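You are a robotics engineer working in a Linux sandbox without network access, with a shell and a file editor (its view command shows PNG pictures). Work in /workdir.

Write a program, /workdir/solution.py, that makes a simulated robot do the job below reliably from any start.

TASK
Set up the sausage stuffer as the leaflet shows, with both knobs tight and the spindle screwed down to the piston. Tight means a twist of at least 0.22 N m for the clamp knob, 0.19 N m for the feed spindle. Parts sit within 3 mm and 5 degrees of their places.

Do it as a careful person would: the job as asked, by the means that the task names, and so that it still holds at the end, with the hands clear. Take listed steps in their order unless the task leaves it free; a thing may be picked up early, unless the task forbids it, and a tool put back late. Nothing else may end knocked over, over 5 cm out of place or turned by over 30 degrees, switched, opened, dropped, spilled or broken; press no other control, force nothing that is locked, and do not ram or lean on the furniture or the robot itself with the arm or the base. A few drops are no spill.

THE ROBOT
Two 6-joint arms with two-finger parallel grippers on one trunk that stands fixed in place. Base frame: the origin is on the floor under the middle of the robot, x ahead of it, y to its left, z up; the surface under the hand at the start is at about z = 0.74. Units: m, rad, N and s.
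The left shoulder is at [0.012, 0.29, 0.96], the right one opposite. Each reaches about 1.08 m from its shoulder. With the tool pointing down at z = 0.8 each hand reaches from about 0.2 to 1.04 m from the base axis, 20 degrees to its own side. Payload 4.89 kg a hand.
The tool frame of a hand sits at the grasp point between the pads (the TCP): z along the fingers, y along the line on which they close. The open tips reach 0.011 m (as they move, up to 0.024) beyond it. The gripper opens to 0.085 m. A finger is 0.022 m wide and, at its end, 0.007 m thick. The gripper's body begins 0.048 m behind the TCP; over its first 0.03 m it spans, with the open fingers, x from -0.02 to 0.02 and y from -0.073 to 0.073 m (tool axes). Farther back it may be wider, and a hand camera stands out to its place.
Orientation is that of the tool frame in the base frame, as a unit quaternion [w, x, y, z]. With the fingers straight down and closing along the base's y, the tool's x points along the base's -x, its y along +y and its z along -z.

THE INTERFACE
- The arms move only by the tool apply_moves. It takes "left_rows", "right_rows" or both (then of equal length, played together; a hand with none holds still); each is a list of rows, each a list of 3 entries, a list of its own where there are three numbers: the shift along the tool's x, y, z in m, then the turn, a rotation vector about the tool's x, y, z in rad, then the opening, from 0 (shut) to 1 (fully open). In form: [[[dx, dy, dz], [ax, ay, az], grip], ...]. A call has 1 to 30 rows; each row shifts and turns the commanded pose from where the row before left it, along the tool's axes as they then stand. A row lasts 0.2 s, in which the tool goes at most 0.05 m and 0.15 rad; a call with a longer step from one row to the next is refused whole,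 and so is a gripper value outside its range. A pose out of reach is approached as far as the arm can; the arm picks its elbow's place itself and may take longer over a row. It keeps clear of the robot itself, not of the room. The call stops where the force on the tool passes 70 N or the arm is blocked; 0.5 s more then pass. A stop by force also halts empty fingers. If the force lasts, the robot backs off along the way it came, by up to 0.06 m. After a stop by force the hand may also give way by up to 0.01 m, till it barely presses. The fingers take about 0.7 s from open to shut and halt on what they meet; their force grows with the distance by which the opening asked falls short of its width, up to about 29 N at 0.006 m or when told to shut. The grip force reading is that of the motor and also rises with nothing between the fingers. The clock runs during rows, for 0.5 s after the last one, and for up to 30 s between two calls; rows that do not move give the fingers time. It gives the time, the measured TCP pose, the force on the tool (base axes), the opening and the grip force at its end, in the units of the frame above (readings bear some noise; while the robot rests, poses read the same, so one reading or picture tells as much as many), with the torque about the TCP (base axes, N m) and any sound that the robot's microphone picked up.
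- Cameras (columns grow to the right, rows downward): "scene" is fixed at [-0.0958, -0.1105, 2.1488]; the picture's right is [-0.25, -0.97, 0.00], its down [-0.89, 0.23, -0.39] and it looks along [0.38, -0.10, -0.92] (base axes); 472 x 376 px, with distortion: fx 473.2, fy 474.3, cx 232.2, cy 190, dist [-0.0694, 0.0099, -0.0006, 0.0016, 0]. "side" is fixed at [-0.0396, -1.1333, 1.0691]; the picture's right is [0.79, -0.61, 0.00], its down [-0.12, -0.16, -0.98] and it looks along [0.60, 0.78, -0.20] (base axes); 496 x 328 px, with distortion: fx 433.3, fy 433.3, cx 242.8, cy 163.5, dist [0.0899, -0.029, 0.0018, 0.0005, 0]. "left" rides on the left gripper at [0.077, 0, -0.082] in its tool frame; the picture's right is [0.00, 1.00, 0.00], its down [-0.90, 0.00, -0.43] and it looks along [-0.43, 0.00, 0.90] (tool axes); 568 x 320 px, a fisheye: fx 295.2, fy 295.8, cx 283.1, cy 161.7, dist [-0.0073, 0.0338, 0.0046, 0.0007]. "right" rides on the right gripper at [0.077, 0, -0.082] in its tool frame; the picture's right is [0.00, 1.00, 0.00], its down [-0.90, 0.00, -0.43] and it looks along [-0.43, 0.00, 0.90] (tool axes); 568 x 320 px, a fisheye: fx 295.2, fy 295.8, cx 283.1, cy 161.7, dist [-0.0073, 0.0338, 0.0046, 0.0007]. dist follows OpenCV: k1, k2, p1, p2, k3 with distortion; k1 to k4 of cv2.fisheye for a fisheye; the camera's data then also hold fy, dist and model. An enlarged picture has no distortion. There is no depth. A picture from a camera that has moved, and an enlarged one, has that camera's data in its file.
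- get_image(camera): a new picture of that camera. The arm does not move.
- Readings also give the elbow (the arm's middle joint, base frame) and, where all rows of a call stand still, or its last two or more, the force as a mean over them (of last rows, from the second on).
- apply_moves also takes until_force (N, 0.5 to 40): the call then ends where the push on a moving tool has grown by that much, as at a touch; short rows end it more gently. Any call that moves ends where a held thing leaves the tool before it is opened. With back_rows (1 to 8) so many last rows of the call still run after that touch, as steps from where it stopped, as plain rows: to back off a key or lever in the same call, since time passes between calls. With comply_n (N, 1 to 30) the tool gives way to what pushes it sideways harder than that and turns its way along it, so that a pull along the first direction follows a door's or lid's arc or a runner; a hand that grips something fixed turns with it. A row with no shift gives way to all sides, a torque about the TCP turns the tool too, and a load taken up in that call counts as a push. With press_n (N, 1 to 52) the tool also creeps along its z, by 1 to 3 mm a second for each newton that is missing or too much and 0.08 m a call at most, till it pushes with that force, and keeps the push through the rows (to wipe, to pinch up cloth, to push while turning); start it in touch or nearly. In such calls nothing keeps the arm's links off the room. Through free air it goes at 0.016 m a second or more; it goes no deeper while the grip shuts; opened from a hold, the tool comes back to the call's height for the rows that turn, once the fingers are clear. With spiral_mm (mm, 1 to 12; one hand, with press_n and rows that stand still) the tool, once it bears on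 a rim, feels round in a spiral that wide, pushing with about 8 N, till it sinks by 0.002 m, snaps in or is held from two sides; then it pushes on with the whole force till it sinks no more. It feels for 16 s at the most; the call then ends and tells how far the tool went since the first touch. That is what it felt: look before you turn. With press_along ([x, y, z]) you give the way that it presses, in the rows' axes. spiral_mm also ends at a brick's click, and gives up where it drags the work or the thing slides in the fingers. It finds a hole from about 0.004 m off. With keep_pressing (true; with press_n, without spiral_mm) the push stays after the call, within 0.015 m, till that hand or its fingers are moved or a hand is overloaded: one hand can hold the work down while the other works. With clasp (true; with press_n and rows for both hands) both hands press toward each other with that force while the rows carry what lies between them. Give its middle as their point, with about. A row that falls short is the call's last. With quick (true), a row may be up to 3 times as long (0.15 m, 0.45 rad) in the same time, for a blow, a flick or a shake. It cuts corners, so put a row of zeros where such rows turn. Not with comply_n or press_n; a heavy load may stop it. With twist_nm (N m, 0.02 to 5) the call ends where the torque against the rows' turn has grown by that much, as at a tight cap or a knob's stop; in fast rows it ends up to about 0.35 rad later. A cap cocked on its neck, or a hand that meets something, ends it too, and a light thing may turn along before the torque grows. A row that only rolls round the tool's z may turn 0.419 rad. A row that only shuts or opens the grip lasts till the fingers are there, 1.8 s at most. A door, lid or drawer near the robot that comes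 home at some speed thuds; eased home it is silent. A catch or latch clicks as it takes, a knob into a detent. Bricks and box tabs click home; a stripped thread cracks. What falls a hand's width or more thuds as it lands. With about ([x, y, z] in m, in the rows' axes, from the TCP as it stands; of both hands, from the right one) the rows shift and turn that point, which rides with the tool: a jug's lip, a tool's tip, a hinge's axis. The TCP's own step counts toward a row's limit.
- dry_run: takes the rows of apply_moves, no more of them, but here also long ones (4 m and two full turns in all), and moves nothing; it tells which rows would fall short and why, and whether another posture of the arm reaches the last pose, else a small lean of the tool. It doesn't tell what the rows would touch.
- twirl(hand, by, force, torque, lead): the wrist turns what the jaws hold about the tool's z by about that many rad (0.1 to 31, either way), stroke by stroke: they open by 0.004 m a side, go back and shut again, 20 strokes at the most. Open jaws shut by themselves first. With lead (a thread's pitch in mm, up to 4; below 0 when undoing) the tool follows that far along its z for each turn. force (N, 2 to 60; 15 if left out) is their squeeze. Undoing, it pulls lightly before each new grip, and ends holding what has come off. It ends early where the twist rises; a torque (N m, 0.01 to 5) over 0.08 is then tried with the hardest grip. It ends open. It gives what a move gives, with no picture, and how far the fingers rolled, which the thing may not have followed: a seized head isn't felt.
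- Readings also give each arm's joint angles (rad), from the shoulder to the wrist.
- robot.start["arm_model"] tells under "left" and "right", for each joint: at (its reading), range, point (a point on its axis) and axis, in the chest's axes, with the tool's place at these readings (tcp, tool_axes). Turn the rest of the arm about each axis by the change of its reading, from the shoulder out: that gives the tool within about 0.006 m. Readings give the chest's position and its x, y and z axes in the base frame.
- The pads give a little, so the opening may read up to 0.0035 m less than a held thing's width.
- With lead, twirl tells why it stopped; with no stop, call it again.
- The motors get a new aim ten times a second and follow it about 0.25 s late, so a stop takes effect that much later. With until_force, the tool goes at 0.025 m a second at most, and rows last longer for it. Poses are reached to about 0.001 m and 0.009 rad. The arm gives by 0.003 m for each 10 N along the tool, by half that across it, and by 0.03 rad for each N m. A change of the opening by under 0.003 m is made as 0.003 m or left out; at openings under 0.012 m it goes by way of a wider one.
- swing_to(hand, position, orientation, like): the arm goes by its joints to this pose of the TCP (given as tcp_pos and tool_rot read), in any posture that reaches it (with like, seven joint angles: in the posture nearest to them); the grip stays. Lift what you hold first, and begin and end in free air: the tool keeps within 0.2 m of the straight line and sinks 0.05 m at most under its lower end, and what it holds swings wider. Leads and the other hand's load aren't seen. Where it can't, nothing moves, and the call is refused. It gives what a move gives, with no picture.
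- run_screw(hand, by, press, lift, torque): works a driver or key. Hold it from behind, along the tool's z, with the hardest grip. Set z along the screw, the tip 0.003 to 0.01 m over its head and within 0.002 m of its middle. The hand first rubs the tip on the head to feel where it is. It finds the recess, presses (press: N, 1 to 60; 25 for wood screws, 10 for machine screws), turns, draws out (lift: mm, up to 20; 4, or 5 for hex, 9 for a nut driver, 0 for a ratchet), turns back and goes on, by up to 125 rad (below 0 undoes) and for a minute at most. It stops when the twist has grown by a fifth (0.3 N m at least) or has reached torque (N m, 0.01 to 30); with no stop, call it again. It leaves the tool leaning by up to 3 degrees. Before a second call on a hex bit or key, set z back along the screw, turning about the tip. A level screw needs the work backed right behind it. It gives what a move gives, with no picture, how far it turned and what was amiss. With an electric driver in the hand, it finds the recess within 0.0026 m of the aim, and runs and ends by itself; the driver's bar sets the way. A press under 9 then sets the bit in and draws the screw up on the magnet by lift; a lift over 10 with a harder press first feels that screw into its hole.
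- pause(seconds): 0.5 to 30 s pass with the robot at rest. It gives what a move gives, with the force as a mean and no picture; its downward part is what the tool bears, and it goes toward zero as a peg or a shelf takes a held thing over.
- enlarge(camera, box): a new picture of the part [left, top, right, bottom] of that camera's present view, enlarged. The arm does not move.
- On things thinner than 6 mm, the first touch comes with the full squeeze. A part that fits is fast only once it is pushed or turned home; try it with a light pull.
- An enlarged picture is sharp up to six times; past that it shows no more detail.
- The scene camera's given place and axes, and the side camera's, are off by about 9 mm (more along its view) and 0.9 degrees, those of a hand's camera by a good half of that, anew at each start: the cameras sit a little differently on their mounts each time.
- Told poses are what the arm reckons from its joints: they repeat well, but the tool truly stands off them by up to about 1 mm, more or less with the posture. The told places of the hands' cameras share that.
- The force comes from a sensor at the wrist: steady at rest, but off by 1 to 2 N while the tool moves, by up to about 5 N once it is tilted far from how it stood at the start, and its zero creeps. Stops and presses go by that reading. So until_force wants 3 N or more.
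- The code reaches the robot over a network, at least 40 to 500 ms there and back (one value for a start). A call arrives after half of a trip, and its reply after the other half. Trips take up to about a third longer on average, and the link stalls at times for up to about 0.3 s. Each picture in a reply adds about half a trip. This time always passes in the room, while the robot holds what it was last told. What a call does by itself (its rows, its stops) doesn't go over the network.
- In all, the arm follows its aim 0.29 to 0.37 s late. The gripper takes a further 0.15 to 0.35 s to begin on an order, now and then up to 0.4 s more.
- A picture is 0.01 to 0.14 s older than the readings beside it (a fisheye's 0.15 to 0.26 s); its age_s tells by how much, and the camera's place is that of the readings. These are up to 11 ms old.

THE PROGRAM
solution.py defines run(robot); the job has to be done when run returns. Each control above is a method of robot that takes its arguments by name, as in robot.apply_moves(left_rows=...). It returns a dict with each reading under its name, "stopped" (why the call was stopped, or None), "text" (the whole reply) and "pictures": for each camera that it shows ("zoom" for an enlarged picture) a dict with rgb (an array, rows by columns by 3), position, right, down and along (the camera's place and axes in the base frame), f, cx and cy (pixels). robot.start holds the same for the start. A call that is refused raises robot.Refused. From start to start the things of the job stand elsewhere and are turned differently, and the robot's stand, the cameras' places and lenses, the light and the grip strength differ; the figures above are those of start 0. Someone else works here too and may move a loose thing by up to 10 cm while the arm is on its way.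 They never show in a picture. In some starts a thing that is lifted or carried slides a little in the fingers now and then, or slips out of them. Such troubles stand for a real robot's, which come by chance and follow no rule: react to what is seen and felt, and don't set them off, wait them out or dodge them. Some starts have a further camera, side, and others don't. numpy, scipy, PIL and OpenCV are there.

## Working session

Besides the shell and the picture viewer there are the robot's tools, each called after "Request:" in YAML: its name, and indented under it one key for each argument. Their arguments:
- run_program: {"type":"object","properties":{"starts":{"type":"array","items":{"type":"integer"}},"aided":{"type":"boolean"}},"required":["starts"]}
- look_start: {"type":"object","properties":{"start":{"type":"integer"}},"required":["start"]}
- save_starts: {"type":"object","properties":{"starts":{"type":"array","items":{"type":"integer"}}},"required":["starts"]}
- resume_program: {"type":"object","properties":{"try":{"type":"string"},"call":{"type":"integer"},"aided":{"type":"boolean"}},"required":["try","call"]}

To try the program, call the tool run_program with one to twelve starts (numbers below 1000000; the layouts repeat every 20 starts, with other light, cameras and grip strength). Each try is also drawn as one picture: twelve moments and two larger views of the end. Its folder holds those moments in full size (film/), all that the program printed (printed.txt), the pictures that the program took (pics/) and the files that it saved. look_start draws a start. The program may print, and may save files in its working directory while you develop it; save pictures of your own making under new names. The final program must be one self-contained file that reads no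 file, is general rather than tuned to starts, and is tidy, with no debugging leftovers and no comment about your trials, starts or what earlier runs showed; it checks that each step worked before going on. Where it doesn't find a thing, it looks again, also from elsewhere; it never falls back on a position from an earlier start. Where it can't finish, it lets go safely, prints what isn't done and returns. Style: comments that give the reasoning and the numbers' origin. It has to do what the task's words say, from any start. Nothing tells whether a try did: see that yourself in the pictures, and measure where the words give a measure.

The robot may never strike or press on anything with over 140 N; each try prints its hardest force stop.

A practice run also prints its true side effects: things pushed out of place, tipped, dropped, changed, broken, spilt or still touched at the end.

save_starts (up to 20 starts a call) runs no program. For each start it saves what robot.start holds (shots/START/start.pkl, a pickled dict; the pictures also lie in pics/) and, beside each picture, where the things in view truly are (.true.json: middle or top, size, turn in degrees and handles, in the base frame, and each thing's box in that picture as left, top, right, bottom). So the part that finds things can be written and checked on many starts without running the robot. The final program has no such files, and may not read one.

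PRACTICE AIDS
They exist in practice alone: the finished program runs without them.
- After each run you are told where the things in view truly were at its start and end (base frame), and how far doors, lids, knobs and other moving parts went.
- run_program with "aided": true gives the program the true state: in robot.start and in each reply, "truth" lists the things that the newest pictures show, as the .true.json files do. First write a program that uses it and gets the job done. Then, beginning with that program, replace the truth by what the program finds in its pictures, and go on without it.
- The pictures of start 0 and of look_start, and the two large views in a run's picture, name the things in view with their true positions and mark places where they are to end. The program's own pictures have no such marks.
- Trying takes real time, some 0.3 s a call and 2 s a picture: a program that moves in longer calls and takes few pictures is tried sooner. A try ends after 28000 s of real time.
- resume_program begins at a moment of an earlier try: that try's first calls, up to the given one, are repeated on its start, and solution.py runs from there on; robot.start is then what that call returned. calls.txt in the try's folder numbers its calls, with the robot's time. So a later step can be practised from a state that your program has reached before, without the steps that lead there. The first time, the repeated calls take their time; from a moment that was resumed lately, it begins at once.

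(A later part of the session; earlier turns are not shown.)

```bash
cd /workdir && cat src/b_arm.py src/c_cam.py src/d_fit.py
```

```text
# ----------------------------------------------------------------------------
# Arms
# ----------------------------------------------------------------------------

MAX_GAP = 0.085
ROW_TURN = 0.14         # rad a row; the interface allows 0.15
ROW_ROLL = 0.40         # rad a row about the tool's z alone; it allows 0.419
JOINT_MARGIN = 0.04     # rad that plans keep from the ends of the joints' ranges, and that corrections may use up


class Kinematics:
    """The arm's joints, from robot.start["arm_model"], to tell beforehand what is in reach."""

    def __init__(self, model, chest):
        self.used = [i for i, (low, high) in enumerate(model["range"]) if high > low]
        self.at = np.array(model["at"])[self.used]
        self.low, self.high = (np.array(model["range"])[self.used] + (JOINT_MARGIN, -JOINT_MARGIN)).T
        self.points = apply(chest, np.array(model["point"])[self.used])
        self.axes = unit(np.array(model["axis"])[self.used]) @ chest[:3, :3].T
        x, _, z = np.array(model["tool_axes"])
        self.tool = chest @ frame_from(model["tcp"], z, x)

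    def roll(self, q):
        """The last joint's angle, counted about the tool's z (one arm's readings are mirrored)."""
        return q[5] * np.sign(self.axes[5] @ self.tool[:3, 2])

    def forward(self, q):
        """The tool's pose, and a point and the direction of each joint's axis."""
        T, points, axes = np.eye(4), [], []
        for point, axis, angle in zip(self.points, self.axes, q - self.at):
            points.append(T[:3, :3] @ point + T[:3, 3])
            axes.append(T[:3, :3] @ axis)
            step = turn(axis * angle)
            step[:3, 3] = point - step[:3, :3] @ point
            T = T @ step
        return T @ self.tool, np.array(points), np.array(axes)

    def solve(self, goal, q):
        """Joint angles near q that reach the goal, or None."""
        q = np.array(q, float)
        for _ in range(30):
            T, points, axes = self.forward(q)
            miss = np.r_[goal[:3, 3] - T[:3, 3], cv2.Rodrigues(goal[:3, :3] @ T[:3, :3].T)[0].ravel()]
            if np.abs(miss).max() < 1e-3:
                return q
            J = np.vstack([np.cross(axes, T[:3, 3] - points).T, axes.T])
            step = np.linalg.solve(J.T @ J + 1e-4 * np.eye(6), J.T @ miss)
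            q += step / max(1.0, np.abs(step).max() / 0.5)
        return None

    def slack(self, q):
        """Above 0 inside the margins, with the wrist's axes well apart and the elbow neither straight nor folded up."""
        if q is None:
            return -math.inf
        return min(*(q - self.low), *(self.high - q), q[2] - 0.12, 2.755 - q[2], abs(math.sin(q[4])) - 0.3)

    def posture(self, goal, least_slack=0.0):
        """Joint angles at the goal, in the same posture as at the start; None if it is out of reach."""
        q = self.at
        for T in between(self.tool, goal, roll_between(self.tool, goal), (0.35, 0.7, 1)):
            found = self.solve(T, q)
            q = q if found is None else found
        if found is not None:
            found[5] = wrap(found[5])
        return found if self.slack(found) > least_slack else None

    def follow(self, poses, q):
        """Joint angles at the end of a path, or None if some pose of it is out of reach.

        It may always be about as near to a limit as it begins; otherwise an arm that is there could never leave.
        """
        least_slack = min(-JOINT_MARGIN, self.slack(q) - 0.01)
        for T in poses:
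            q = self.solve(T, q)
            if self.slack(q) < least_slack:
                return None
        return q


def between(A, B, roll, fractions):
    """Poses on the straight way from A to B: the tool's z swings the short way while the tool rolls by `roll`."""
    lean = swing(A[:3, 2], B[:3, 2])
    return [pose(A[:3, 3] + s * (B[:3, 3] - A[:3, 3]), (turn(lean * s) @ A @ turn(EZ * roll * s))[:3, :3])
            for s in fractions]


def roll_between(A, B):
    return yaw_of(inv(turn(swing(A[:3, 2], B[:3, 2])) @ A) @ B)


class Arm:
    def __init__(self, robot, side):
        start = robot.start
        self.robot, self.side = robot, side
        chest = pose(start["chest position"], np.array(start["chest axes"]).T)
        self.joints = Kinematics(start["arm_model"][side], chest)
        self.grip = 1.0
        self.read(start)

    def read(self, reply):
        def value(name):
            return np.array(reply[f"{self.side}_{name}"], float)

        self.T = pose(value("tcp_pos"), Rotation.from_quat(np.roll(value("tool_rot"), -1)).as_matrix())
        self.q = value("joint angles")[self.joints.used]
        self.force = value("mean force" if f"{self.side}_mean force" in reply else "contact_force")
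        self.torque = value("torque")
        self.gap = float(value("finger_gap"))
        self.stopped = reply.get("stopped")
        self.aim = self.T       # the commanded pose, as far as it is known
        self.reply = reply
        return reply

    @property
    def position(self):
        return self.T[:3, 3].copy()

    @property
    def roll(self):
        return self.joints.roll(self.q)

    def route(self, start, goal, q):
        """The roll with which a straight move reaches the goal, and the joints there; None if none does."""
        short = roll_between(start, goal)
        for roll in sorted((short, short - 2 * math.pi, short + 2 * math.pi), key=abs):
            # The steps are short enough for the solver to stay in one posture.
            span = max(gap_between(start, goal)[0] / 0.15, angle_between(start[:3, 2], goal[:3, 2]) / 0.4,
                       abs(roll) / 1.5)
            end = self.joints.follow(between(start, goal, roll, np.linspace(0, 1, int(span) + 2)[1:]), q)
            if end is not None:
                return roll, end
        return None

    def path(self, goals, speed=0.04):
        """One pose a row on straight legs through the goals, each begun and ended gently; None if out of reach."""
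        poses, start, q = [], self.aim, self.q
        for goal in goals:
            route = self.route(start, goal, q)
            if route is None:
                return None
            roll, q = route
            angle = math.hypot(roll, angle_between(start[:3, 2], goal[:3, 2]))
            count = math.ceil(max(gap_between(start, goal)[0] / speed, angle / ROW_TURN))
            steps = np.r_[1 / 3, 2 / 3, np.ones(count - 1), 2 / 3, 1 / 3] if count > 1 else np.ones(1)
            poses += between(start, goal, roll, np.cumsum(steps) / steps.sum())
            start = goal
        return poses

    def row(self, step=np.eye(4)):
        return [[float(v) for v in step[:3, 3]], [float(v) for v in rotvec(step)], float(self.grip)]

    def rows_through(self, poses):
        return [self.row(inv(A) @ B) for A, B in zip([self.aim] + poses, poses)]

    def confirms(self, poses):
        """Whether the robot, which also knows its body and its other arm, can follow these poses."""
        rows = self.rows_through(poses[::-math.ceil(len(poses) / 30)][::-1])
        try:
            return "fall short" not in self.robot.dry_run(**{f"{self.side}_rows": rows})["text"]
        except self.robot.Refused:
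            return False

    def play(self, rows, **options):
        """Runs rows, 30 to a call, until one call is stopped."""
        for first in range(0, len(rows), 30):
            before = aim = self.aim
            for step, angle, _ in rows[first:first + 30]:
                aim = aim @ pose(step) @ turn(angle)
            self.read(self.robot.apply_moves(**{f"{self.side}_rows": rows[first:first + 30]}, **options))
            if self.stopped:
                break
            # The joints stick up to 1 mm from their aim. After a short move the sum of the rows therefore tells
            # the commanded pose better than the reading does, which then counts for a third.
            miss = inv(aim) @ self.T
            if gap_between(before, aim)[0] < 0.06 and gap_between(aim, self.T)[0] < 0.002:
                self.aim = aim @ pose(miss[:3, 3] / 3) @ turn(rotvec(miss) / 3)

    def move(self, *goals, speed=0.04, rest=1, **options):
        """Straight moves at `speed` m a row, then a rest of some rows."""
        poses = self.path(goals, speed)
        if poses is None:
            raise Failed(f"the {self.side} hand cannot reach {np.round(goals[-1][:3, 3], 3)}")
        self.play(self.rows_through(poses) + [self.row()] * rest, **options)

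    def settle(self, goal, point, tolerance=0.35 * MM):
        """Moves to the goal, and hops there anew until a point of the tool (its own axes) is right, seen from above.

        The tolerance is about a third of the parts' play.
        """
        self.move(goal, speed=0.01, rest=2)
        for _ in range(4):
            if np.linalg.norm((apply(self.T, point) - apply(goal, point))[:2]) < tolerance:
                break
            self.move(moved(goal, 0.004 * EZ), goal, speed=0.004, rest=2)

    def aim_gap(self, gap):
        """Sets the opening for the rows to come; 0 is the full grip."""
        self.grip = float(np.clip(gap / MAX_GAP, 0, 1))

    def set_gap(self, gap):
        self.aim_gap(gap)
        self.play([self.row()] * 3)


# ----------------------------------------------------------------------------
# Pictures
# ----------------------------------------------------------------------------

def camera_pose(picture):
    return frame_from(picture["position"], picture["along"], picture["right"])


def lens_pixels(picture, rays):
    """Pixels of rays (camera axes) in a plain picture, through its lens's distortion."""
    x, y, z = np.asarray(rays, float).T
    k = picture["dist"]
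    if picture["model"] == "fisheye":
        r = np.maximum(np.hypot(x, y), 1e-9)
        a = np.arctan2(r, z)
        scale = a * (1 + k[0] * a ** 2 + k[1] * a ** 4 + k[2] * a ** 6 + k[3] * a ** 8) / r
        u, v = x * scale, y * scale
    else:
        x, y = x / z, y / z
        r2 = x * x + y * y
        scale = 1 + k[0] * r2 + k[1] * r2 ** 2 + k[4] * r2 ** 3
        u = x * scale + 2 * k[2] * x * y + k[3] * (r2 + 2 * x * x)
        v = y * scale + k[2] * (r2 + 2 * y * y) + 2 * k[3] * x * y
    return np.column_stack([picture["f"] * u + picture["cx"], picture["fy"] * v + picture["cy"]])


# Colours are taken relative to the table's, which undoes each camera's cast. The blue-grey table then reads
# (1, 1, 1) times its shading, and log(red / blue) is 0 on it and 0.18 on anything white, black or steel.

def warmth(r, g, b):
    return np.log((r + 0.05) / (b + 0.05))


def ramp(value, low, high):
    return np.clip((value - low) / (high - low), 0, 1)


def pale(r, g, b):
    """1 on bright steel and on the table; 0 on red, on brass and in the dark."""
    return ramp(b, 0.25, 0.75) * (1 - ramp(warmth(r, g, b), 0.3, 0.7))


# For each look, the quantities that are higher inside a piece than around it, scaled to about grey levels.
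# Any one of them may show the edge: black plastic, for one, shines as bright as the table in glancing light.
CONTRAST = {
    "red": lambda r, g, b: [140 * (r - g)],
    "white": lambda r, g, b: [140 * g, 300 * (r - b)],
    "bright": lambda r, g, b: [140 * g],
    "dark": lambda r, g, b: [-140 * g],
    "black": lambda r, g, b: [-50 * (r + g + b), 25 * ramp(warmth(r, g, b), 0, 0.2)],
    "steel": lambda r, g, b: [45 * ramp(warmth(r, g, b), -0.02, 0.18)],
    "thread": lambda r, g, b: [60 * pale(r, g, b), 45 * pale(r, g, b) * ramp(warmth(r, g, b), -0.02, 0.18)],
    "brass": lambda r, g, b: [140 * (g - b)],
    "bore": lambda r, g, b: [140 * (b - g)],
    "hole": lambda r, g, b: [140 * (0.5 * g - r)],
    "blue": lambda r, g, b: [140 * (b - r)],
}


class View:
    """An enlarged (pinhole) picture. `fix` leads from the camera's told pose to its true one."""

    def __init__(self, picture, told=None, fix=np.eye(4), hiders=(), table_colour=(1.0, 1.0, 1.0)):
        self.rgb = cv2.GaussianBlur(picture["rgb"].astype(np.float32), (0, 0), 0.8) / np.float32(table_colour)
        self.f, self.centre = picture["f"], np.array([picture["cx"], picture["cy"]])
        self.size = np.array(self.rgb.shape[1::-1])
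        self.told, self.fix = camera_pose(picture) if told is None else told, fix
        self.hiders = list(hiders)

    @property
    def T(self):
        return self.told @ self.fix

    def pixels(self, rays):
        return self.f * rays[:, :2] / np.maximum(rays[:, 2:], 1e-3) + self.centre

    def project(self, points):
        return self.pixels(apply(inv(self.T), points))

    def holds(self, pixels, margin=0):
        return ((pixels >= margin) & (pixels <= self.size - 1 - margin)).all(-1)

    def footprint(self, z):
        """Where the picture's corners lie on a level plane, up to 0.55 m from under the camera."""
        corners = np.array([[u, v] for u in (0, self.size[0]) for v in (0, self.size[1])])
        rays = np.column_stack([(corners - self.centre) / self.f, np.ones(4)]) @ self.T[:3, :3].T
        return self.T[:2, 3] + np.clip(rays[:, :2] * (self.T[2, 3] - z) / np.maximum(-rays[:, 2:], 0.05), -0.55, 0.55)

    def colours(self, pixels):
        x, y = np.moveaxis(np.atleast_3d(pixels).astype(np.float32), -1, 0)
        return cv2.remap(self.rgb, x, y, cv2.INTER_LINEAR, borderMode=cv2.BORDER_REPLICATE)

    def open_pixels(self):
        """False where the hiders (the camera's own fingers) are in the way, with 15 px to spare."""
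        u, v = np.meshgrid(*(np.linspace(0, n - 1, n // 8) for n in self.size))
        rays = np.column_stack([(np.column_stack([u.ravel(), v.ravel()]) - self.centre) / self.f, np.ones(u.size)])
        free = in_sight(self.T[:3, 3], apply(self.T, rays), self.hiders)
        free = cv2.erode(free.reshape(u.shape).astype(np.uint8), np.ones((5, 5), np.uint8))
        return cv2.resize(free, tuple(self.size), interpolation=cv2.INTER_NEAREST)

    def outline(self, shape, T, spacing=5.0):
        """Visible outline points of a shape at T: in its own axes, their outward normals, their solids' numbers."""
        to_camera = inv(self.T) @ T
        points, normals, owners = [np.zeros((0, 3))], [np.zeros((0, 2))], [np.zeros(0, int)]
        for number, solid in enumerate(shape):
            rays = apply(to_camera, solid.corners)
            if solid.look is None or rays[:, 2].min() < 0.02:
                continue
            flat = self.pixels(rays)
            loop = cv2.convexHull(flat.astype(np.float32), returnPoints=False).ravel()
            sides = flat[np.roll(loop, -1)] - flat[loop]
            lengths = np.linalg.norm(sides, axis=1)
            ends = np.cumsum(lengths)
            if cv2.contourArea(flat[loop].astype(np.float32)) < 1.5 * ends[-1]:
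                continue        # under 4 px wide, as a mark seen edge on is
            count = int(np.clip(ends[-1] / spacing, 16, 400))
            along = (np.arange(count) + 0.5) * ends[-1] / count
            k = np.searchsorted(ends, along)
            back = ((ends[k] - along) / lengths[k])[:, None]
            points.append(solid.corners[loop[k]] * back + solid.corners[np.roll(loop, -1)[k]] * (1 - back))
            normals.append(unit(sides[k][:, ::-1] * (1, -1)))
            owners.append(np.full(count, number))
        points, normals, owners = np.vstack(points), np.vstack(normals), np.concatenate(owners)
        seen = self.holds(self.pixels(apply(to_camera, points)), 3)
        points, normals, owners = points[seen], normals[seen], owners[seen]

        # A point is left out behind any other solid, and before one that looks the same (red bridge, red plate).
        scene = [(shape, T), *self.hiders]
        looks = np.array([str(solid.look) for solids, _ in scene for solid in solids])
        behind = entries(self.T[:3, 3], apply(T, points), scene)
        behind[owners, np.arange(len(owners))] = np.inf
        first = behind.min(0)
        seen = np.isinf(first) | ((first > -SKIN) & (looks[behind.argmin(0)] != looks[owners]))
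        return points[seen], normals[seen], owners[seen]

    def edges(self, shape, T, reach):
        """Looks up to `reach` m to both sides of the outline for each piece's kind of edge.

        Returns the outline's points, normals and owners, the edge's offset along the normal (px) and its strength.
        """
        points, normals, owners = self.outline(shape, T)
        if len(points) == 0:
            return points, normals, owners, np.zeros(0), np.zeros(0)
        rays = apply(inv(self.T) @ T, points)
        reach = max(2.5, reach * self.f / np.median(rays[:, 2]))
        steps = np.arange(-math.ceil(reach) - 2, math.ceil(reach) + 3)
        across = self.pixels(rays)[:, None] + steps[:, None] * normals[:, None]
        tangents = normals[:, None, ::-1] * (1, -1)
        colours = sum(self.colours(across + k * tangents) for k in (-1.5, 0, 1.5)) / 3
        fall, steps = np.zeros((len(points), len(steps) - 2)), steps[1:-1]
        for number in np.unique(owners):
            profiles = np.array(CONTRAST[shape[number].look](*np.moveaxis(colours[owners == number], -1, 0)))
            fall[owners == number] = (profiles[..., :-2] - profiles[..., 2:]).max(0)
        peaks = (fall[:, 1:-1] >= fall[:, :-2]) & (fall[:, 1:-1] >= fall[:, 2:])
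        merit = np.sqrt(np.maximum(fall[:, 1:-1], 0)) * peaks * np.exp(-0.5 * (steps[1:-1] / reach) ** 2)
        rows, best = np.arange(len(points)), merit.argmax(1) + 1
        before, top, after = (fall[rows, best + k] for k in (-1, 0, 1))
        offsets = steps[best] + np.clip(0.5 * (after - before) / np.maximum(2 * top - before - after, 1e-6), -0.5, 0.5)
        return points, normals, owners, offsets, np.where(merit.max(1) > 0, top, 0.0)


def twist(values):
    return pose(values[:3]) @ turn(values[3:])


def fit(shape, T, views, freedom, reach, camera_freedom=None):
    """Moves a shape from T until its outline lies on the pictures' edges.

    `freedom` is the spread allowed along and about the shape's own axes. With `camera_freedom`, the views' common
    camera correction is fitted too. Returns the pose and the share of the outline that found its edge. That share
    is the test for every sighting: shadows cost a true fit up to a third, while chance edges give under a half.
    """
    first, first_fix = T, views[0].fix
    spread = np.r_[freedom, camera_freedom] if camera_freedom is not None else np.array(freedom, float)
    for stage in np.r_[reach * 0.72 ** np.arange(max(0, math.log(0.8 * MM / reach, 0.72))), [0.8 * MM] * 3]:
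        rows, offsets, weights, scales = [], [], [], []
        for view in views:
            points, normals, _, offset, strength = view.edges(shape, T, stage)
            to_camera = inv(view.T) @ T
            rays = apply(to_camera, points)
            slope = view.f / rays[:, 2:] * np.column_stack([normals, -(normals * rays[:, :2]).sum(1) / rays[:, 2]])
            own = slope @ to_camera[:3, :3]
            rows.append(np.hstack([own, np.cross(points, own), -slope, -np.cross(rays, slope)])[:, :len(spread)])
            offsets.append(offset)
            weights.append(np.clip((strength - 4) / 12, 0, 1))      # the grain alone makes steps of 4 grey levels
            scales.append(np.maximum(0.7, 0.35 * stage * view.f / rays[:, 2]))
        J, offset, weight, scale = np.vstack(rows), *map(np.concatenate, (offsets, weights, scales))
        if weight.sum() < 10:
            return T, 0.0
        drift = np.concatenate([np.r_[D[:3, 3], rotvec(D)] for D in (inv(first) @ T, inv(first_fix) @ views[0].fix)])
        step = np.zeros(len(spread))
        for _ in range(4):
            # Neighbouring points err together, so each counts as good to only three times the robust scale.
            w = weight / (1 + ((offset - J @ step) / scale) ** 2) / (3 * scale) ** 2
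            step = np.linalg.solve(J.T @ (J * w[:, None]) + np.diag(spread ** -2.0),
                                   J.T @ (w * offset) - drift[:len(spread)] / spread ** 2)
        T = T @ twist(step[:6])
        if camera_freedom is not None:
            fix = views[0].fix @ twist(step[6:])
            for view in views:
                view.fix = fix
    return T, float(np.mean((weight > 0.3) & (np.abs(offset - J @ step) < 2 * scale)))
```

```bash
cd /workdir && cat src/e_find.py src/f_scene.py
```

```text
# ----------------------------------------------------------------------------
# Finding things: colour templates on a top view give candidates, and the
# outline fit confirms and refines them.
# ----------------------------------------------------------------------------

TABLE_Z = 0.74          # from the task's description


def lying(height, dip):
    """Rest pose of a long part whose z points along +x and down by `dip`, with its own x level."""
    return frame_from((0, 0, height), (math.cos(dip), 0, -math.sin(dip)), EY)


FLAT = (0.01, 0.01, 0.003, 0.003, 0.003, 0.2)       # stands flat on the table
ROUND = (0.01, 0.01, 0.003, 0.003, 0.003, 1e-4)     # the same, with no turn to be seen
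LOOSE = (0.008, 0.008, 0.008, 0.15, 0.15, 0.2)      # may lean on the drying board

# How a thing rests; the height of its outline (m); the turn after which its template repeats (degrees); the colour
# of its surroundings; and its freedom in the fit.
Search = namedtuple("Search", "rest height period around freedom")
SEARCH = {
    "frame": Search(np.eye(4), 0.015, 180, "not red", FLAT),
    "barrel": Search(np.eye(4), 0.100, 0, "not red", ROUND),
    "bridge": Search(np.eye(4), 0.010, 180, "not red", FLAT),
    "piston": Search(np.eye(4), 0.012, 0, "ground", ROUND),
    "horn": Search(lying(0.020, 5 * DEG), 0.016, 360, "ground", LOOSE),
    "spindle": Search(lying(0.007, -6 * DEG), 0.014, 360, "ground", LOOSE),
    "knob": Search(np.eye(4), 0.014, 0, "ground", FLAT),
    "fallen knob": Search(np.eye(4), 0.016, 0, "not knob", LOOSE),
    "fallen bridge": Search(np.eye(4), 0.018, 180, "not red", LOOSE),
    "board": Search(np.eye(4), 0.006, 180, "not blue", FLAT),
}

# Plainer shapes for some templates. Of the frame only the plate's border counts, since what stands on it shows
# elsewhere from every viewpoint; of the barrel only the meat, which also colours the inner wall; of a knob only its
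# head. A knob that may lie any way up is just a spot of black and brass, and such a bridge a red stripe.
TEMPLATES = {"frame": [box((-99, 99), (-84, 74), (0, 15), "red"), lathe([(60, 0), (60, 16)])],
             "barrel": [lathe([(43, 0), (43, 99)]), disc(40, 100, "red")],
             "knob": SHAPES["knob"][:1],
             "fallen knob": [lathe([(17, 0), (17, 1)]), disc(9, 2, "knob")],
             "fallen bridge": [box((-88, 88), (-15, 15), (0, 1)), box((-84, 84), (-6, 6), (1, 2), "red")]}


def colour_maps(rgb):
    """How well each pixel (0 to 1) agrees with each look."""
    r, g, b = np.moveaxis(rgb, -1, 0)
    warm = warmth(r, g, b)
    red = ramp(np.log((r + 0.05) / (g + 0.05)), 0.25, 0.5)
    brass = ramp(np.log((g + 0.05) / (b + 0.05)), 0.4, 0.7)
    blue = ramp(-warm, 0.15, 0.3)
    ground = 1 - ramp(warm, 0.06, 0.12)
    neutral = (1 - ground) * (1 - red) * (1 - brass)
    black = neutral * (1 - ramp(g, 0.8, 1.2))
    knob = np.maximum(black, brass * (1 - ramp(r - g, 0.6, 0.9)))
    return {"red": red, "not red": 1 - red, "blue": blue, "not blue": 1 - blue, "brass": brass,
            "ground": ground, "table": ground * (1 - blue), "steel": neutral, "bright": 1 - red,
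            "white": neutral * ramp(g, 0.7, 1.0), "black": black, "knob": knob, "not knob": 1 - knob}


class TopView:
    """The colour maps of some pictures on a level plane, `cell` m to the pixel; rows run along y, columns along x."""

    def __init__(self, views, z, cell):
        spots = np.vstack([view.footprint(z) for view in views])
        self.corner, self.cell = spots.min(0), cell
        x, y = np.meshgrid(*(np.arange(low, high, cell) for low, high in zip(spots.min(0), spots.max(0))))
        sums, count = {}, np.zeros(x.shape, np.float32)
        for view in views:
            pixels = view.project(np.column_stack([x.ravel(), y.ravel(), np.full(x.size, z)])).reshape(*x.shape, 2)
            known = cv2.remap(view.open_pixels(), *np.moveaxis(pixels.astype(np.float32), -1, 0), cv2.INTER_NEAREST)
            count += known
            for look, values in colour_maps(view.colours(pixels)).items():
                sums[look] = sums.get(look, 0) + values * known
        # What no picture shows counts neither for nor against a match.
        self.maps = {look: np.where(count > 0, total / np.maximum(count, 1), np.float32(0.45))
                     for look, total in sums.items()}

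    def template(self, shape, T, around):
        """Masks by look for a shape seen from above; with `around`, also one for a band 6 to 14 mm outside it."""
        radius = max(np.linalg.norm(apply(T, solid.corners)[:, :2], axis=1).max() for solid in shape)
        size, fine = 2 * int(radius / self.cell) + 19, self.cell / 3
        labels = np.zeros((3 * size, 3 * size), np.uint8)
        looks = [None] + sorted({solid.look for solid in shape if solid.look in self.maps})
        for solid in sorted(shape, key=lambda s: apply(T, s.corners)[:, 2].max()):
            flat = np.int32(np.round(apply(T, solid.corners)[:, :2] / fine) + 3 * size // 2)
            label = 1 + (looks.index(solid.look) if solid.look in looks else 0)
            cv2.fillConvexPoly(labels, cv2.convexHull(flat), label)
        masks = [(look, labels == 1 + k) for k, look in enumerate(looks) if look]
        if around:
            away = cv2.distanceTransform(np.uint8(labels == 0), cv2.DIST_L2, 3) * fine
            masks.append((around, (away > 0.006) & (away < 0.014)))
        # Cells on a mask's border count little, since the shape's tilt and the viewpoint shift it.
        masks = [(look, cv2.resize(np.float32(mask), (size, size), interpolation=cv2.INTER_AREA) ** 4)
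                 for look, mask in masks]
        return [(look, mask / mask.sum()) for look, mask in masks]

    def matches(self, shape, rest, yaws, around, count):
        """The best few (score, x and y, yaw), at least 3 cm apart. The mask that agrees least gives the score."""
        scores = [np.min([cv2.filter2D(self.maps[look], -1, mask, borderType=cv2.BORDER_CONSTANT)
                          for look, mask in self.template(shape, turn(EZ * yaw) @ rest, around)], axis=0)
                  for yaw in yaws]
        best, which, found = np.max(scores, axis=0), np.argmax(scores, axis=0), []
        for _ in range(count):
            row, column = np.unravel_index(best.argmax(), best.shape)
            spot = self.corner + self.cell * np.array([column, row])
            found.append((best[row, column], spot, yaws[which[row, column]]))
            cv2.circle(best, (int(column), int(row)), int(0.03 / self.cell), 0, -1)
        return found


def tumbled(kind, T, height, turns):
    """A part laid on the table in each of these turns, with the point at `height` on its axis over the same spot."""
    corners = np.vstack([solid.corners for solid in SHAPES[kind]])
    rests = [pose(apply(T, height * EZ)) @ turned @ shift(z=-height) for turned in turns]
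    return [moved(rest, (TABLE_Z - apply(rest, corners)[:, 2].min()) * EZ) for rest in rests]


def variants(name, T):
    """Poses that look alike in a template, and so all have to be tried in the fit."""
    if name in ("frame", "board"):
        return [T, T @ turn(EZ * math.pi)]
    if name == "knob":
        return [T @ turn(EZ * a * DEG) for a in (0, 15, 30)]
    if name == "fallen knob":
        # Upright, on its collar's rim and its head's edge, on a flat, or upside down.
        rests = (0, (0, 15, 30)), (49, range(0, 360, 30)), (90, range(0, 360, 30)), (180, (0, 15, 30))
        turns = [turn(EZ * yaw * DEG) @ turn(EY * tilt * DEG) @ turn(EZ * 22.5 * DEG)
                 for tilt, yaws in rests for yaw in yaws]
        return [T] + tumbled("knob", T, KNOB_HEAD * MM, turns)
    if name == "fallen bridge":
        # On any long face. Where one end lies on the red plate, the template does not tell where it ends.
        turns = [turn(EZ * yaw_of(T)) @ turn(EX * roll * DEG) for roll in (0, 90, 180, 270)]
        places = [T @ shift(x=x * MM) for x in (0, 25, -25, 50, -50)]
        return [T] + [rest for place in places for rest in tumbled("bridge", place, 0.007, turns)]
    if name == "horn":
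        return [T @ turn(EZ * a * DEG) for a in (0, -20, 20, 45)]
    if name == "spindle":
        return [T @ turn(EZ * a * DEG) for a in (-12, 12)]
    return [T]


def best_fit(shape, guesses, views, freedom, reach):
    """The fit that explains most: the length of outline that lies on edges, less the length that does not.

    The first guess is the likeliest, so another has to do better by 3 %.
    """
    def support(T, share):
        return (2 * share - 1) * sum(len(view.outline(shape, T)[0]) for view in views) if share > 0.5 else share - 0.5

    results = [fit(shape, T, views, freedom, reach) for T in guesses]
    return max(results, key=lambda result: support(*result) * (1.03 if result is results[0] else 1))


def find(name, shape, view):
    """All (quality, pose) of things of this name in the picture, the best first."""
    rest, height, period, around, freedom = SEARCH[name]
    top = TopView([view], TABLE_Z + height, 0.004 if name in ("frame", "board") else 0.002)
    yaws = np.arange(0, max(period, 1), 10) * DEG
    found = []
    for score, spot, yaw in top.matches(TEMPLATES.get(name, shape), rest, yaws, around, 4 if "knob" in name else 2):
        if score > 0.5:
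            T, share = best_fit(shape, variants(name, upright((*spot, TABLE_Z), yaw) @ rest), [view], freedom, 0.007)
            found.append((score * share, T))
    return sorted((item for item in found if item[0] > 0.3), key=lambda item: -item[0])


def find_leaflet(views):
    """The leaflet's pose, by its lower edge: 0.42 m of white with table before it and beside it."""
    edge = [box((3, 11), (-205, 205), (0, 1), "steel"), box((-26, -6), (-210, 210), (0, 1), "ground"),
            *(box((-10, 4), (side * 222, side * 240), (0, 1), "table") for side in (-1, 1))]
    yaws = np.arange(-45, 46, 2.5) * DEG        # it faces the robot
    _, spot, yaw = TopView(views, TABLE_Z, 0.004).matches(edge, np.eye(4), yaws, None, 1)[0]
    return upright((*spot, TABLE_Z), yaw)


# ----------------------------------------------------------------------------
# The things on the table, and the hands among them
# ----------------------------------------------------------------------------

# The tool's pose in the part's axes; the part's width there; how much less this grasp is liked (in mm of room);
# and how much wider than the part the fingers are as they come down.
FINGER_ROOM = 0.020
Grasp = namedtuple("Grasp", "local width penalty opening", defaults=[0.0, FINGER_ROOM])

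# How a part may have moved between the pads. The spindle's short hub also rocks, a little even across them.
SLIDES = [np.eye(4), shift(z=0.005), shift(x=0.005), shift(x=-0.005), turn(EY * 8 * DEG), turn(-EY * 8 * DEG)]
ROCKINGS = SLIDES[:2] + [turn(side * axis * DEG) for axis in (5 * EY, 10 * EY, 15 * EY, 5 * EX) for side in (1, -1)]
WRIST = 0.242           # from the TCP back to the wrist's middle, by the arm's model


def cloud(shape, step):
    """Points on and just under the surface of a shape, about `step` m apart."""
    points = []
    for solid in shape:
        low, high = solid.corners.min(0), solid.corners.max(0)
        lines = [np.linspace(a, b, int((b - a) / step) + 2) for a, b in zip(low, high)]
        grid = np.stack(np.meshgrid(*lines), -1).reshape(-1, 3)
        depth = solid.distance(grid)
        points += [solid.corners[::1 + len(solid.corners) // 40], grid[(depth < 1e-6) & (depth > -step / 2)]]
    return np.vstack(points)


@functools.lru_cache(None)
def hand_shape(gap_mm):
    """The gripper's solids, of which the camera is the last, and points on them."""
    solids = [box(*sides) for sides in hand_boxes(gap_mm * MM)]
    return solids, np.vstack([cloud([solid], solid.radius / 3.5) for solid in solids])


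class Thing:
    def __init__(self, kind, T=None):
        self.kind, self.shape, self.T = kind, SHAPES[kind], T
        self.points = cloud(self.shape, 0.012)
        self.centre = (self.points.min(0) + self.points.max(0)) / 2
        self.radius = np.linalg.norm(self.points - self.centre, axis=1).max()
        self.fallen = False     # it has slipped from the fingers or been pushed by them, and may lie any way

    @property
    def middle(self):
        return apply(self.T, self.centre)

    @property
    def search_name(self):
        return f"fallen {self.kind}" if self.fallen and f"fallen {self.kind}" in SEARCH else self.kind

    @property
    def freedom(self):
        return LOOSE if self.fallen else SEARCH[self.kind].freedom

    def gripped(self, hold):
        """Its pose in the tool's axes once the pads have shut; they turn a round shaft square to their closing line."""
        axis = hold[:3, 2]
        return turn(swing(axis, axis * (1, 0, 1))) @ hold if self.kind in ("horn", "spindle") else hold

    def fit(self, views, reach):
        shape = SPINDLE_FROM_ABOVE if self.kind == "spindle" and self.T[2, 2] > 0.8 else self.shape
        guesses = variants(self.search_name, self.T) if self.kind in ("knob", "bridge") else [self.T]
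        T, share = best_fit(shape, guesses, views, self.freedom, reach)
        sunk = max(0, TABLE_Z - apply(T, self.points)[:, 2].min())      # nothing lies below the table
        return moved(T, sunk * EZ), share

    def clearance(self, points, cap):
        """The least distance of the points from the thing, or `cap` if that is less."""
        points = apply(inv(self.T), points[np.linalg.norm(points - self.middle, axis=1) < self.radius + cap])
        for solid in self.shape:
            near = points[np.linalg.norm(points - solid.middle, axis=1) < solid.radius + cap]
            cap = min(cap, solid.distance(near).min(initial=cap))
        return cap


class Hand(Arm):
    """An arm with its camera and what it holds. `things` are all things of the job."""

    def __init__(self, robot, side, things):
        super().__init__(robot, side)
        self.things = things
        self.lens = robot.start["pictures"][side]
        self.mount = inv(self.T) @ camera_pose(self.lens)
        self.fix, self.table_colour = np.eye(4), np.ones(3)
        self.held, self.hold, self.width = None, None, 0.0     # the thing in the fingers, its pose in the tool's axes
        self.dead_ends = []     # places that it has failed to get to, as where the robot's other arm is in the way

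    @property
    def grasp(self):
        return Grasp(inv(self.hold), self.width)

    @property
    def has_hub(self):
        """Whether it holds the spindle by the hub, rather than across the screw."""
        return self.held is not None and self.held.kind == "spindle" and self.hold[2, 2] < -0.8

    def play(self, rows, **options):
        """Runs rows, and makes sure that the load is still there and that only a wanted touch has stopped them."""
        super().play(rows, **options)
        if self.held and self.gap < 0.5 * self.width:
            thing, self.held, T = self.held, None, self.T @ self.hold
            thing.T, thing.fallen = moved(T, EZ * (TABLE_Z - apply(T, thing.points)[:, 2].min())), True
            raise Failed(f"the {thing.kind} slipped out of the {self.side} hand")
        if self.stopped and not options:
            raise Failed(f"the {self.side} hand was stopped: {self.stopped}")

    def others(self, ignore=()):
        return [thing for thing in self.things if thing.T is not None and thing not in (self.held, *ignore)]

    def hiders(self, wanted):
        """What may stand between the camera and the wanted thing."""
        middle = self.position if wanted is self.held else wanted.middle
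        shapes = [(HIDING.get(thing.kind, thing.shape), thing.T) for thing in self.others([wanted])
                  if np.linalg.norm(thing.middle - middle) < thing.radius + 0.15]
        return shapes + ([(self.held.shape, self.T @ self.hold)] if self.held not in (None, wanted) else [])

    def picture(self, box):
        return self.robot.enlarge(camera=self.side, box=[int(v) for v in box])["pictures"]["zoom"]

    def view(self, picture):
        # The picture's axes have one digit more than the tool's quaternion. Its told place, though, wanders by 1 mm
        # against the tool's, so the camera is placed from the tool.
        self.T = pose(self.position, (camera_pose(picture) @ inv(self.mount))[:3, :3])
        fingers = hand_shape(round(self.gap / MM))[0][:-1], self.T
        return View(picture, self.T @ self.mount, self.fix, [fingers], self.table_colour)

    def shoot(self, centre, radius, wanted=None):
        """An enlarged picture that takes in a ball, as far as the lens does."""
        ray = apply(inv(self.T @ self.mount @ self.fix), centre)
        pixels = lens_pixels(self.lens, ray + radius * unit(np.cross(ray, [EX, -EX, EY, -EY])))
        size = np.array(self.lens["rgb"].shape[1::-1])
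        view = self.view(self.picture([*np.clip(pixels.min(0), 0, size - 60), *np.clip(pixels.max(0), 60, size)]))
        view.hiders += self.hiders(wanted) if wanted else []
        return view

    def clearance(self, poses, gap, ignore=(), cap=0.03, loaded=False):
        """How near the hand, and its load if `loaded`, comes to the things at these poses."""
        points = hand_shape(round(gap / MM))[1]
        if loaded and self.held:
            points = np.vstack([points, apply(self.hold, self.held.points)])
        points = np.vstack([apply(T, points) for T in poses])
        return min([cap] + [thing.clearance(points, cap) for thing in self.others(ignore)])

    def posture(self, T):
        """Joint angles at T, or None.

        None if it is out of reach, lies below a dead end, or leans so far that camera or wrist (60 mm) lack room.
        """
        if any(np.linalg.norm(T[:2, 3] - end[:2]) < 0.04 and T[2, 3] < end[2] - 0.01 for end in self.dead_ends):
            return None
        q = self.joints.posture(T)
        if q is not None and T[2, 2] > -0.95:
            wrist = np.vstack([self.joints.forward(q)[1][3:5], apply(T, -WRIST * EZ)])
            room = min([wrist[:, 2].min() - TABLE_Z] + [thing.clearance(wrist, 0.1) for thing in self.others()])
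            if room < 0.075 or apply(T, hand_shape(0)[0][-1].corners)[:, 2].min() < TABLE_Z + 0.01:
                return None
        return q

    def above(self, T, height):
        """T raised to a height, or as near to it as the arm reaches."""
        raised = (moved(T, rise * EZ) for rise in np.arange(height - T[2, 3], MM, -0.004))
        least_slack = min(0, self.joints.slack(self.q) - 0.01)
        return next((P for P in raised if self.joints.posture(P, least_slack) is not None), T)

    def way_to(self, goal):
        """A path up, across and down, at the lowest height that leaves 20 mm to everything, or failing that 8 mm.

        Nothing on the table overhangs the hand, so the upright legs are clear wherever their lower ends are.
        """
        low, gap = min(self.T[2, 3], goal[2, 3]), max(self.gap, self.grip * MAX_GAP * (not self.held))
        if np.linalg.norm((goal - self.T)[:2, 3]) > 0.05:
            low = max(low, TABLE_Z + 0.14)      # over the barrel, the tallest loose part, wherever it may have been put
        if max(self.T[2, 2], goal[2, 2]) > -0.85:
            low = max(low, TABLE_Z + 0.22)      # a leaning tool's wrist hangs low, and it too has to clear the frame
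        for room, height in itertools.product((0.02, 0.008), np.arange(low, 1.26, 0.02)):
            corners = [self.above(T, height) for T in (self.T, goal)]
            route = self.route(self.T, corners[0], self.q)
            route = route and self.route(*corners, route[1])
            if route:
                distance, angle = gap_between(*corners)
                count = 3 + int((distance + 0.1 * max(angle, abs(route[0]))) / room)
                if self.clearance(between(*corners, route[0], np.linspace(0, 1, count)), gap, loaded=True) > room:
                    poses = self.path([T for T, end in zip(corners, (self.T, goal)) if T is not end] + [goal])
                    if poses and self.confirms(poses):
                        return poses
        return None

    def travel(self, goals):
        """Goes to the first of the goals to which there is a way, and returns it."""
        missed = []
        for goal in goals:
            poses = self.posture(goal) is not None and self.way_to(goal)
            if poses:
                self.play(self.rows_through(poses) + [self.row()] * 2)
                return goal
            missed += [goal[:3, 3]] if poses is None else []
        self.dead_ends += missed
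        raise Failed(f"the {self.side} hand finds no way to where it has to go")

    def take(self, thing, grasp):
        """Comes down the last 0.04 m by feel, and grips. The opening may read 3.5 mm less than the part is wide."""
        goal = thing.T @ grasp.local
        self.aim_gap(grasp.width + grasp.opening)
        self.move(goal @ shift(z=-0.04), rest=4)
        self.move(goal, speed=0.005, until_force=6)
        arrived = gap_between(self.T, goal)[0] < 0.003
        if arrived:
            self.set_gap(0)
        if not arrived or abs(self.gap - grasp.width) > min(0.004, 0.45 * grasp.width):
            self.set_gap(grasp.width + grasp.opening)
            self.move(self.T @ shift(z=-0.04), speed=0.02)
            thing.fallen = True
            if not self.confirms([goal]):
                self.dead_ends.append(self.position)
            raise Failed(f"the fingers {'missed' if arrived else 'met something on their way to'} the {thing.kind}")
        self.held, self.hold, self.width = thing, thing.gripped(inv(self.T) @ thing.T), grasp.width

    def measure_hold(self, least_share=0.5):
        """Fits the held part in the tool's axes, and returns the share of its outline that was found."""
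        thing = self.held
        view = self.shoot(apply(self.T @ self.hold, thing.centre), thing.radius + 0.008, thing)
        rolls = thing.kind in ("horn", "spindle")
        freedom = np.r_[0.004, 0.002, 0.004, 0.12 if rolls else 0.02, 0.1, 0.02]
        shape, moves = (SPINDLE_IN_HAND, ROCKINGS) if self.has_hub else (thing.shape, SLIDES)
        if thing.kind == "horn":
            moves = moves + [self.hold @ turn(EZ * roll * DEG) @ inv(self.hold) for roll in (12, -12, 24, -24)]
        shape, guesses = placed(shape, self.hold), [self.T @ move for move in moves]
        if thing.kind == "spindle":
            # Held by its screw, too little of it shows to choose among several guesses.
            T, share = best_fit(shape, guesses if self.has_hub else guesses[:1], [view], freedom, 0.004)
        else:
            # The search keeps to the pads' plane; only the last fit, which takes up the camera's error, may leave it.
            T, _ = best_fit(shape, guesses, [view], freedom * (1, 0.1, 1, 0.5, 1, 1), 0.004)
            T, share = fit(shape, T, [view], freedom, 0.001)
        if share > least_share:
            self.hold = inv(self.T) @ T @ self.hold
        return share

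    def let_go(self):
        """Opens a little, notes where the part now is, and draws the fingers straight back."""
        self.held.T, self.held = self.T @ self.hold, None
        self.set_gap(self.width + 0.012)
        back = 0.045 if self.path([self.T @ shift(z=-0.05)]) else 0.03
        self.play([self.row(shift(z=-back / 4))] * 4)
```

```bash
cd /workdir && cat src/g_job.py
```

```text
# ----------------------------------------------------------------------------
# Looking
# ----------------------------------------------------------------------------

# Two halves of a hand camera's picture above the fingers, and the places (x, y) from which each hand overlooks its
# half of the table. At this height the fingertips are 0.18 m above the leaflet, the tallest thing.
SURVEY_BOXES = ((40, 0, 330, 215), (238, 0, 528, 215))
SURVEY_PLACES = {"right": ((0.72, -0.28), (0.48, -0.28)), "left": ((0.72, 0.26), (0.48, 0.26))}
SURVEY_HEIGHT = 1.2
SURVEY_SHIFTS = ((0, 0), (0.05, 0.08), (-0.05, -0.08))     # each further overview is taken from elsewhere
CAMERA_ERROR = (0.008,) * 3 + (0.012,) * 3                 # a little more than the 5 mm and 0.5 degrees that are told


def table_colour(views):
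    """The median colour over the middle of the table, most of which is bare."""
    x, y = np.meshgrid(np.linspace(0.45, 0.95, 50), np.linspace(-0.55, 0.45, 100))
    points = np.column_stack([x.ravel(), y.ravel(), np.full(x.size, TABLE_Z)])
    pixels = [view.project(points) for view in views]
    return np.median(np.vstack([view.colours(p[view.holds(p)][None])[0] for view, p in zip(views, pixels)]), axis=0)


def table_outline(views, things):
    """An upright prism round the things and round all spots that look like bare table for 0.06 m to each side."""
    top = TopView(views, TABLE_Z, 0.01)
    bare = cv2.erode(np.uint8(top.maps["table"] > 0.8), np.ones((13, 13), np.uint8))
    spots = np.vstack([top.corner + top.cell * np.argwhere(bare.T), [thing.middle[:2] for thing in things]])
    return Solid([(*spot / MM, z) for spot in spots[ConvexHull(spots).vertices] for z in (-1000, 2000)])


class Workplace:
    def __init__(self, robot):
        self.robot = robot
        self.things = [Thing(kind) for kind in
                       ("frame", "board", "barrel", "bridge", "piston", "horn", "spindle", "knob", "knob", "leaflet")]
        (self.frame, self.board, self.barrel, self.bridge, self.piston, self.horn, self.spindle,
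         *self.knobs, self.leaflet) = self.things
        self.parts = self.things[2:-1]
        self.hands = self.left, self.right = [Hand(robot, side, self.things) for side in ("left", "right")]
        self.fitted = []        # the parts that sit on the frame
        self.space = Thing("work space")
        self.shifts, self.overviews = itertools.cycle(SURVEY_SHIFTS), {}

    def other(self, hand):
        return self.left if hand is self.right else self.right

    def parking(self, hand):
        """Out of the other hand's way. The left one stays 0.38 m from the frame, well short of the wall beside it."""
        y = -0.6 if hand is self.right else 0.28 if self.frame.T is None else max(0.28, self.frame.T[1, 3] + 0.38)
        return tool_down((0.42, y, SURVEY_HEIGHT), math.pi)

    def park(self, hand):
        if gap_between(hand.T, self.parking(hand))[0] > 0.01:
            hand.travel([self.parking(hand)])

    def overview(self):
        """Pictures of the whole table, in colours relative to the table's."""
        views, aside = [], np.array(next(self.shifts))
        for hand in self.hands:
            if self.frame.T is None:
                hand.move(tool_down((*hand.position[:2], SURVEY_HEIGHT), math.pi), rest=0)
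            else:
                self.park(hand)
        for hand in self.hands:
            taken = []
            for place in SURVEY_PLACES[hand.side]:
                hand.move(tool_down((*(place + aside), SURVEY_HEIGHT), math.pi), rest=2)
                taken += [hand.view(hand.picture(box)) for box in SURVEY_BOXES]
            colour = table_colour(taken)
            hand.table_colour = hand.table_colour * colour
            for view in taken:
                view.rgb /= np.float32(colour)
            self.overviews[hand] = taken
            views += taken
        return views

    def survey(self):
        """Finds everything that is not yet put together."""
        views = self.overview()
        self.leaflet.T = find_leaflet(views)
        for thing in self.things[:-1]:
            if not (self.fitted and thing in [self.frame, *self.fitted]):
                self.recognise(thing, views)
        missing = [thing.kind for thing in self.things if thing.T is None]
        if missing:
            raise Failed(f"not seen: {', '.join(missing)}")
        self.table = table_outline(views, self.things)

    def refine_survey(self):
        """Once the cameras are calibrated, all the overview's pictures agree, and together they also show heights."""
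        for hand, views in self.overviews.items():
            for view in views:
                view.fix = hand.fix
        for thing in (self.board, *self.parts):
            T, share = fit(thing.shape, thing.T, sum(self.overviews.values(), []), thing.freedom, 0.012)
            if share > 0.4:
                thing.T = T

    def is_plate(self, thing, T):
        """Whether what passes for the bridge at T is only a strip of the frame's plate, which is as red."""
        if thing is not self.bridge or self.frame.T is None:
            return False
        return np.mean(OVER_PLATE.distance(apply(inv(self.frame.T) @ T, thing.points)) < 0) > 0.75

    def recognise(self, thing, views):
        """Takes the best match that is not some other thing (the spindle's hub, for one, looks like a knob)."""
        rivals = [other for other in self.parts if thing.kind == "knob" and other is not thing and other.T is not None]
        matches = [match for view in views for match in find(thing.search_name, thing.shape, view)]
        for _, T in sorted(matches, key=lambda match: -match[0]):
            apart = all(other.clearance(apply(T, [thing.centre]), 0.02) > 0.006 for other in rivals)
            if apart and not self.is_plate(thing, T):
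                thing.T = T
                return True
        return False

    def lookouts(self, hand, thing, distance, rolls=(0, 90, -90)):
        """Poses that aim the tool at a thing: those with the freest view first, and of these the near and upright."""
        outward = unit(np.r_[(thing.middle - hand.joints.points[0])[:2], 0])
        points, hiders = apply(thing.T, thing.points[::3]), hand.hiders(thing)
        poses = []
        for back, lean in itertools.product((distance, distance + 0.08), np.array([0, 15, -15, 30]) * DEG):
            z = math.sin(lean) * outward - math.cos(lean) * EZ
            poses += [frame_from(thing.middle - back * z, z, -outward) @ turn(EZ * roll * DEG) for roll in rolls]
        poses.sort(key=lambda T: -round(3 * in_sight((T @ hand.mount)[:3, 3], points, hiders).mean()))
        return (T for T in poses if hand.clearance([T], MAX_GAP, loaded=True) > 0.02)

    def calibrate(self, hand):
        """Finds how the hand's camera truly sits, from four pictures of the frame.

        Between the first three only the last joint turns, so the arm's own errors are the same in all of them.
        The fourth, from 0.1 m aside, shows how the camera is turned about that joint's axis.
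        """
        self.park(self.other(hand))
        middle = self.frame.T[:3, 3] + 0.02 * EZ
        first = hand.travel(self.lookouts(hand, self.frame, 0.215, rolls=[0]))
        views = []
        for roll in (0, 115, -115):
            hand.move(first @ turn(EZ * roll * DEG), rest=2)
            views.append(hand.shoot(middle, 0.16))
        hand.travel(sorted((hand.T @ shift(y=y) for y in (0.1, -0.1)), key=lambda T: T[0, 3]))
        views.append(hand.shoot(middle, 0.16))
        shape = self.frame.shape
        rough, on_table = (0.02, 0.02, 0.01, 0.02, 0.02, 0.1), (0.02, 0.02, 1e-4, 0.002, 0.002, 0.1)
        T, share = best_fit(shape, variants("frame", self.frame.T), views[:1], rough, 0.012)
        for reach in (0.035, 0.008):    # a camera that is 15 mm off shows the frame 30 mm off after a half turn
            T, share = fit(shape, upright((*T[:2, 3], TABLE_Z), yaw_of(T)), views, on_table, reach, CAMERA_ERROR)
        if share < 0.7:
            self.search(hand, self.frame)
            raise Failed("the frame is not where it was")
        self.frame.T, hand.fix = T, views[0].fix

    def check(self, hand, thing, reach, earlier=()):
        """Fits a thing in a new picture. Returns all its pictures so far, or none if it is not where it was."""
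        view = hand.shoot(thing.middle, thing.radius + 0.025, thing)
        T, share = thing.fit([view], reach)
        if share < 0.5 or self.is_plate(thing, T):
            return []
        thing.T = T
        if earlier:
            # Pictures from elsewhere tell the distance better, provided that they show the thing at the same place.
            T, joint_share = thing.fit([view, *earlier], reach)
            if joint_share > max(0.5, share - 0.2):
                thing.T = T
                return [view, *earlier]
        return [view]

    def locate(self, hand, thing):
        """Fits a thing from 0.16 m above it, after searching for it if it is not where it was."""
        self.park(self.other(hand))
        hand.aim_gap(MAX_GAP)
        for _ in range(3):
            first = hand.travel(self.lookouts(hand, thing, 0.16))
            views = self.check(hand, thing, 0.012)
            if views and thing.freedom is LOOSE:
                # It may lean on something. A quarter turn moves the camera by 0.11 m, which shows its height.
                hand.travel(T for T in self.lookouts(hand, thing, 0.16) if gap_between(T, first)[1] > 60 * DEG)
                views = self.check(hand, thing, 0.008, views)
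            if views:
                return views
            self.search(hand, thing)
        raise Failed(f"the {thing.kind} is not clear to see")

    def search(self, hand, thing):
        """Looks for a thing 0.12 m round its last place, and then all over the table."""
        hand.travel(self.lookouts(hand, thing, 0.3))
        if not self.recognise(thing, [hand.shoot(thing.middle, thing.radius + 0.12)]):
            if not self.recognise(thing, self.overview()):
                raise Failed(f"the {thing.kind} is nowhere to be seen")
            self.park(self.other(hand))
```

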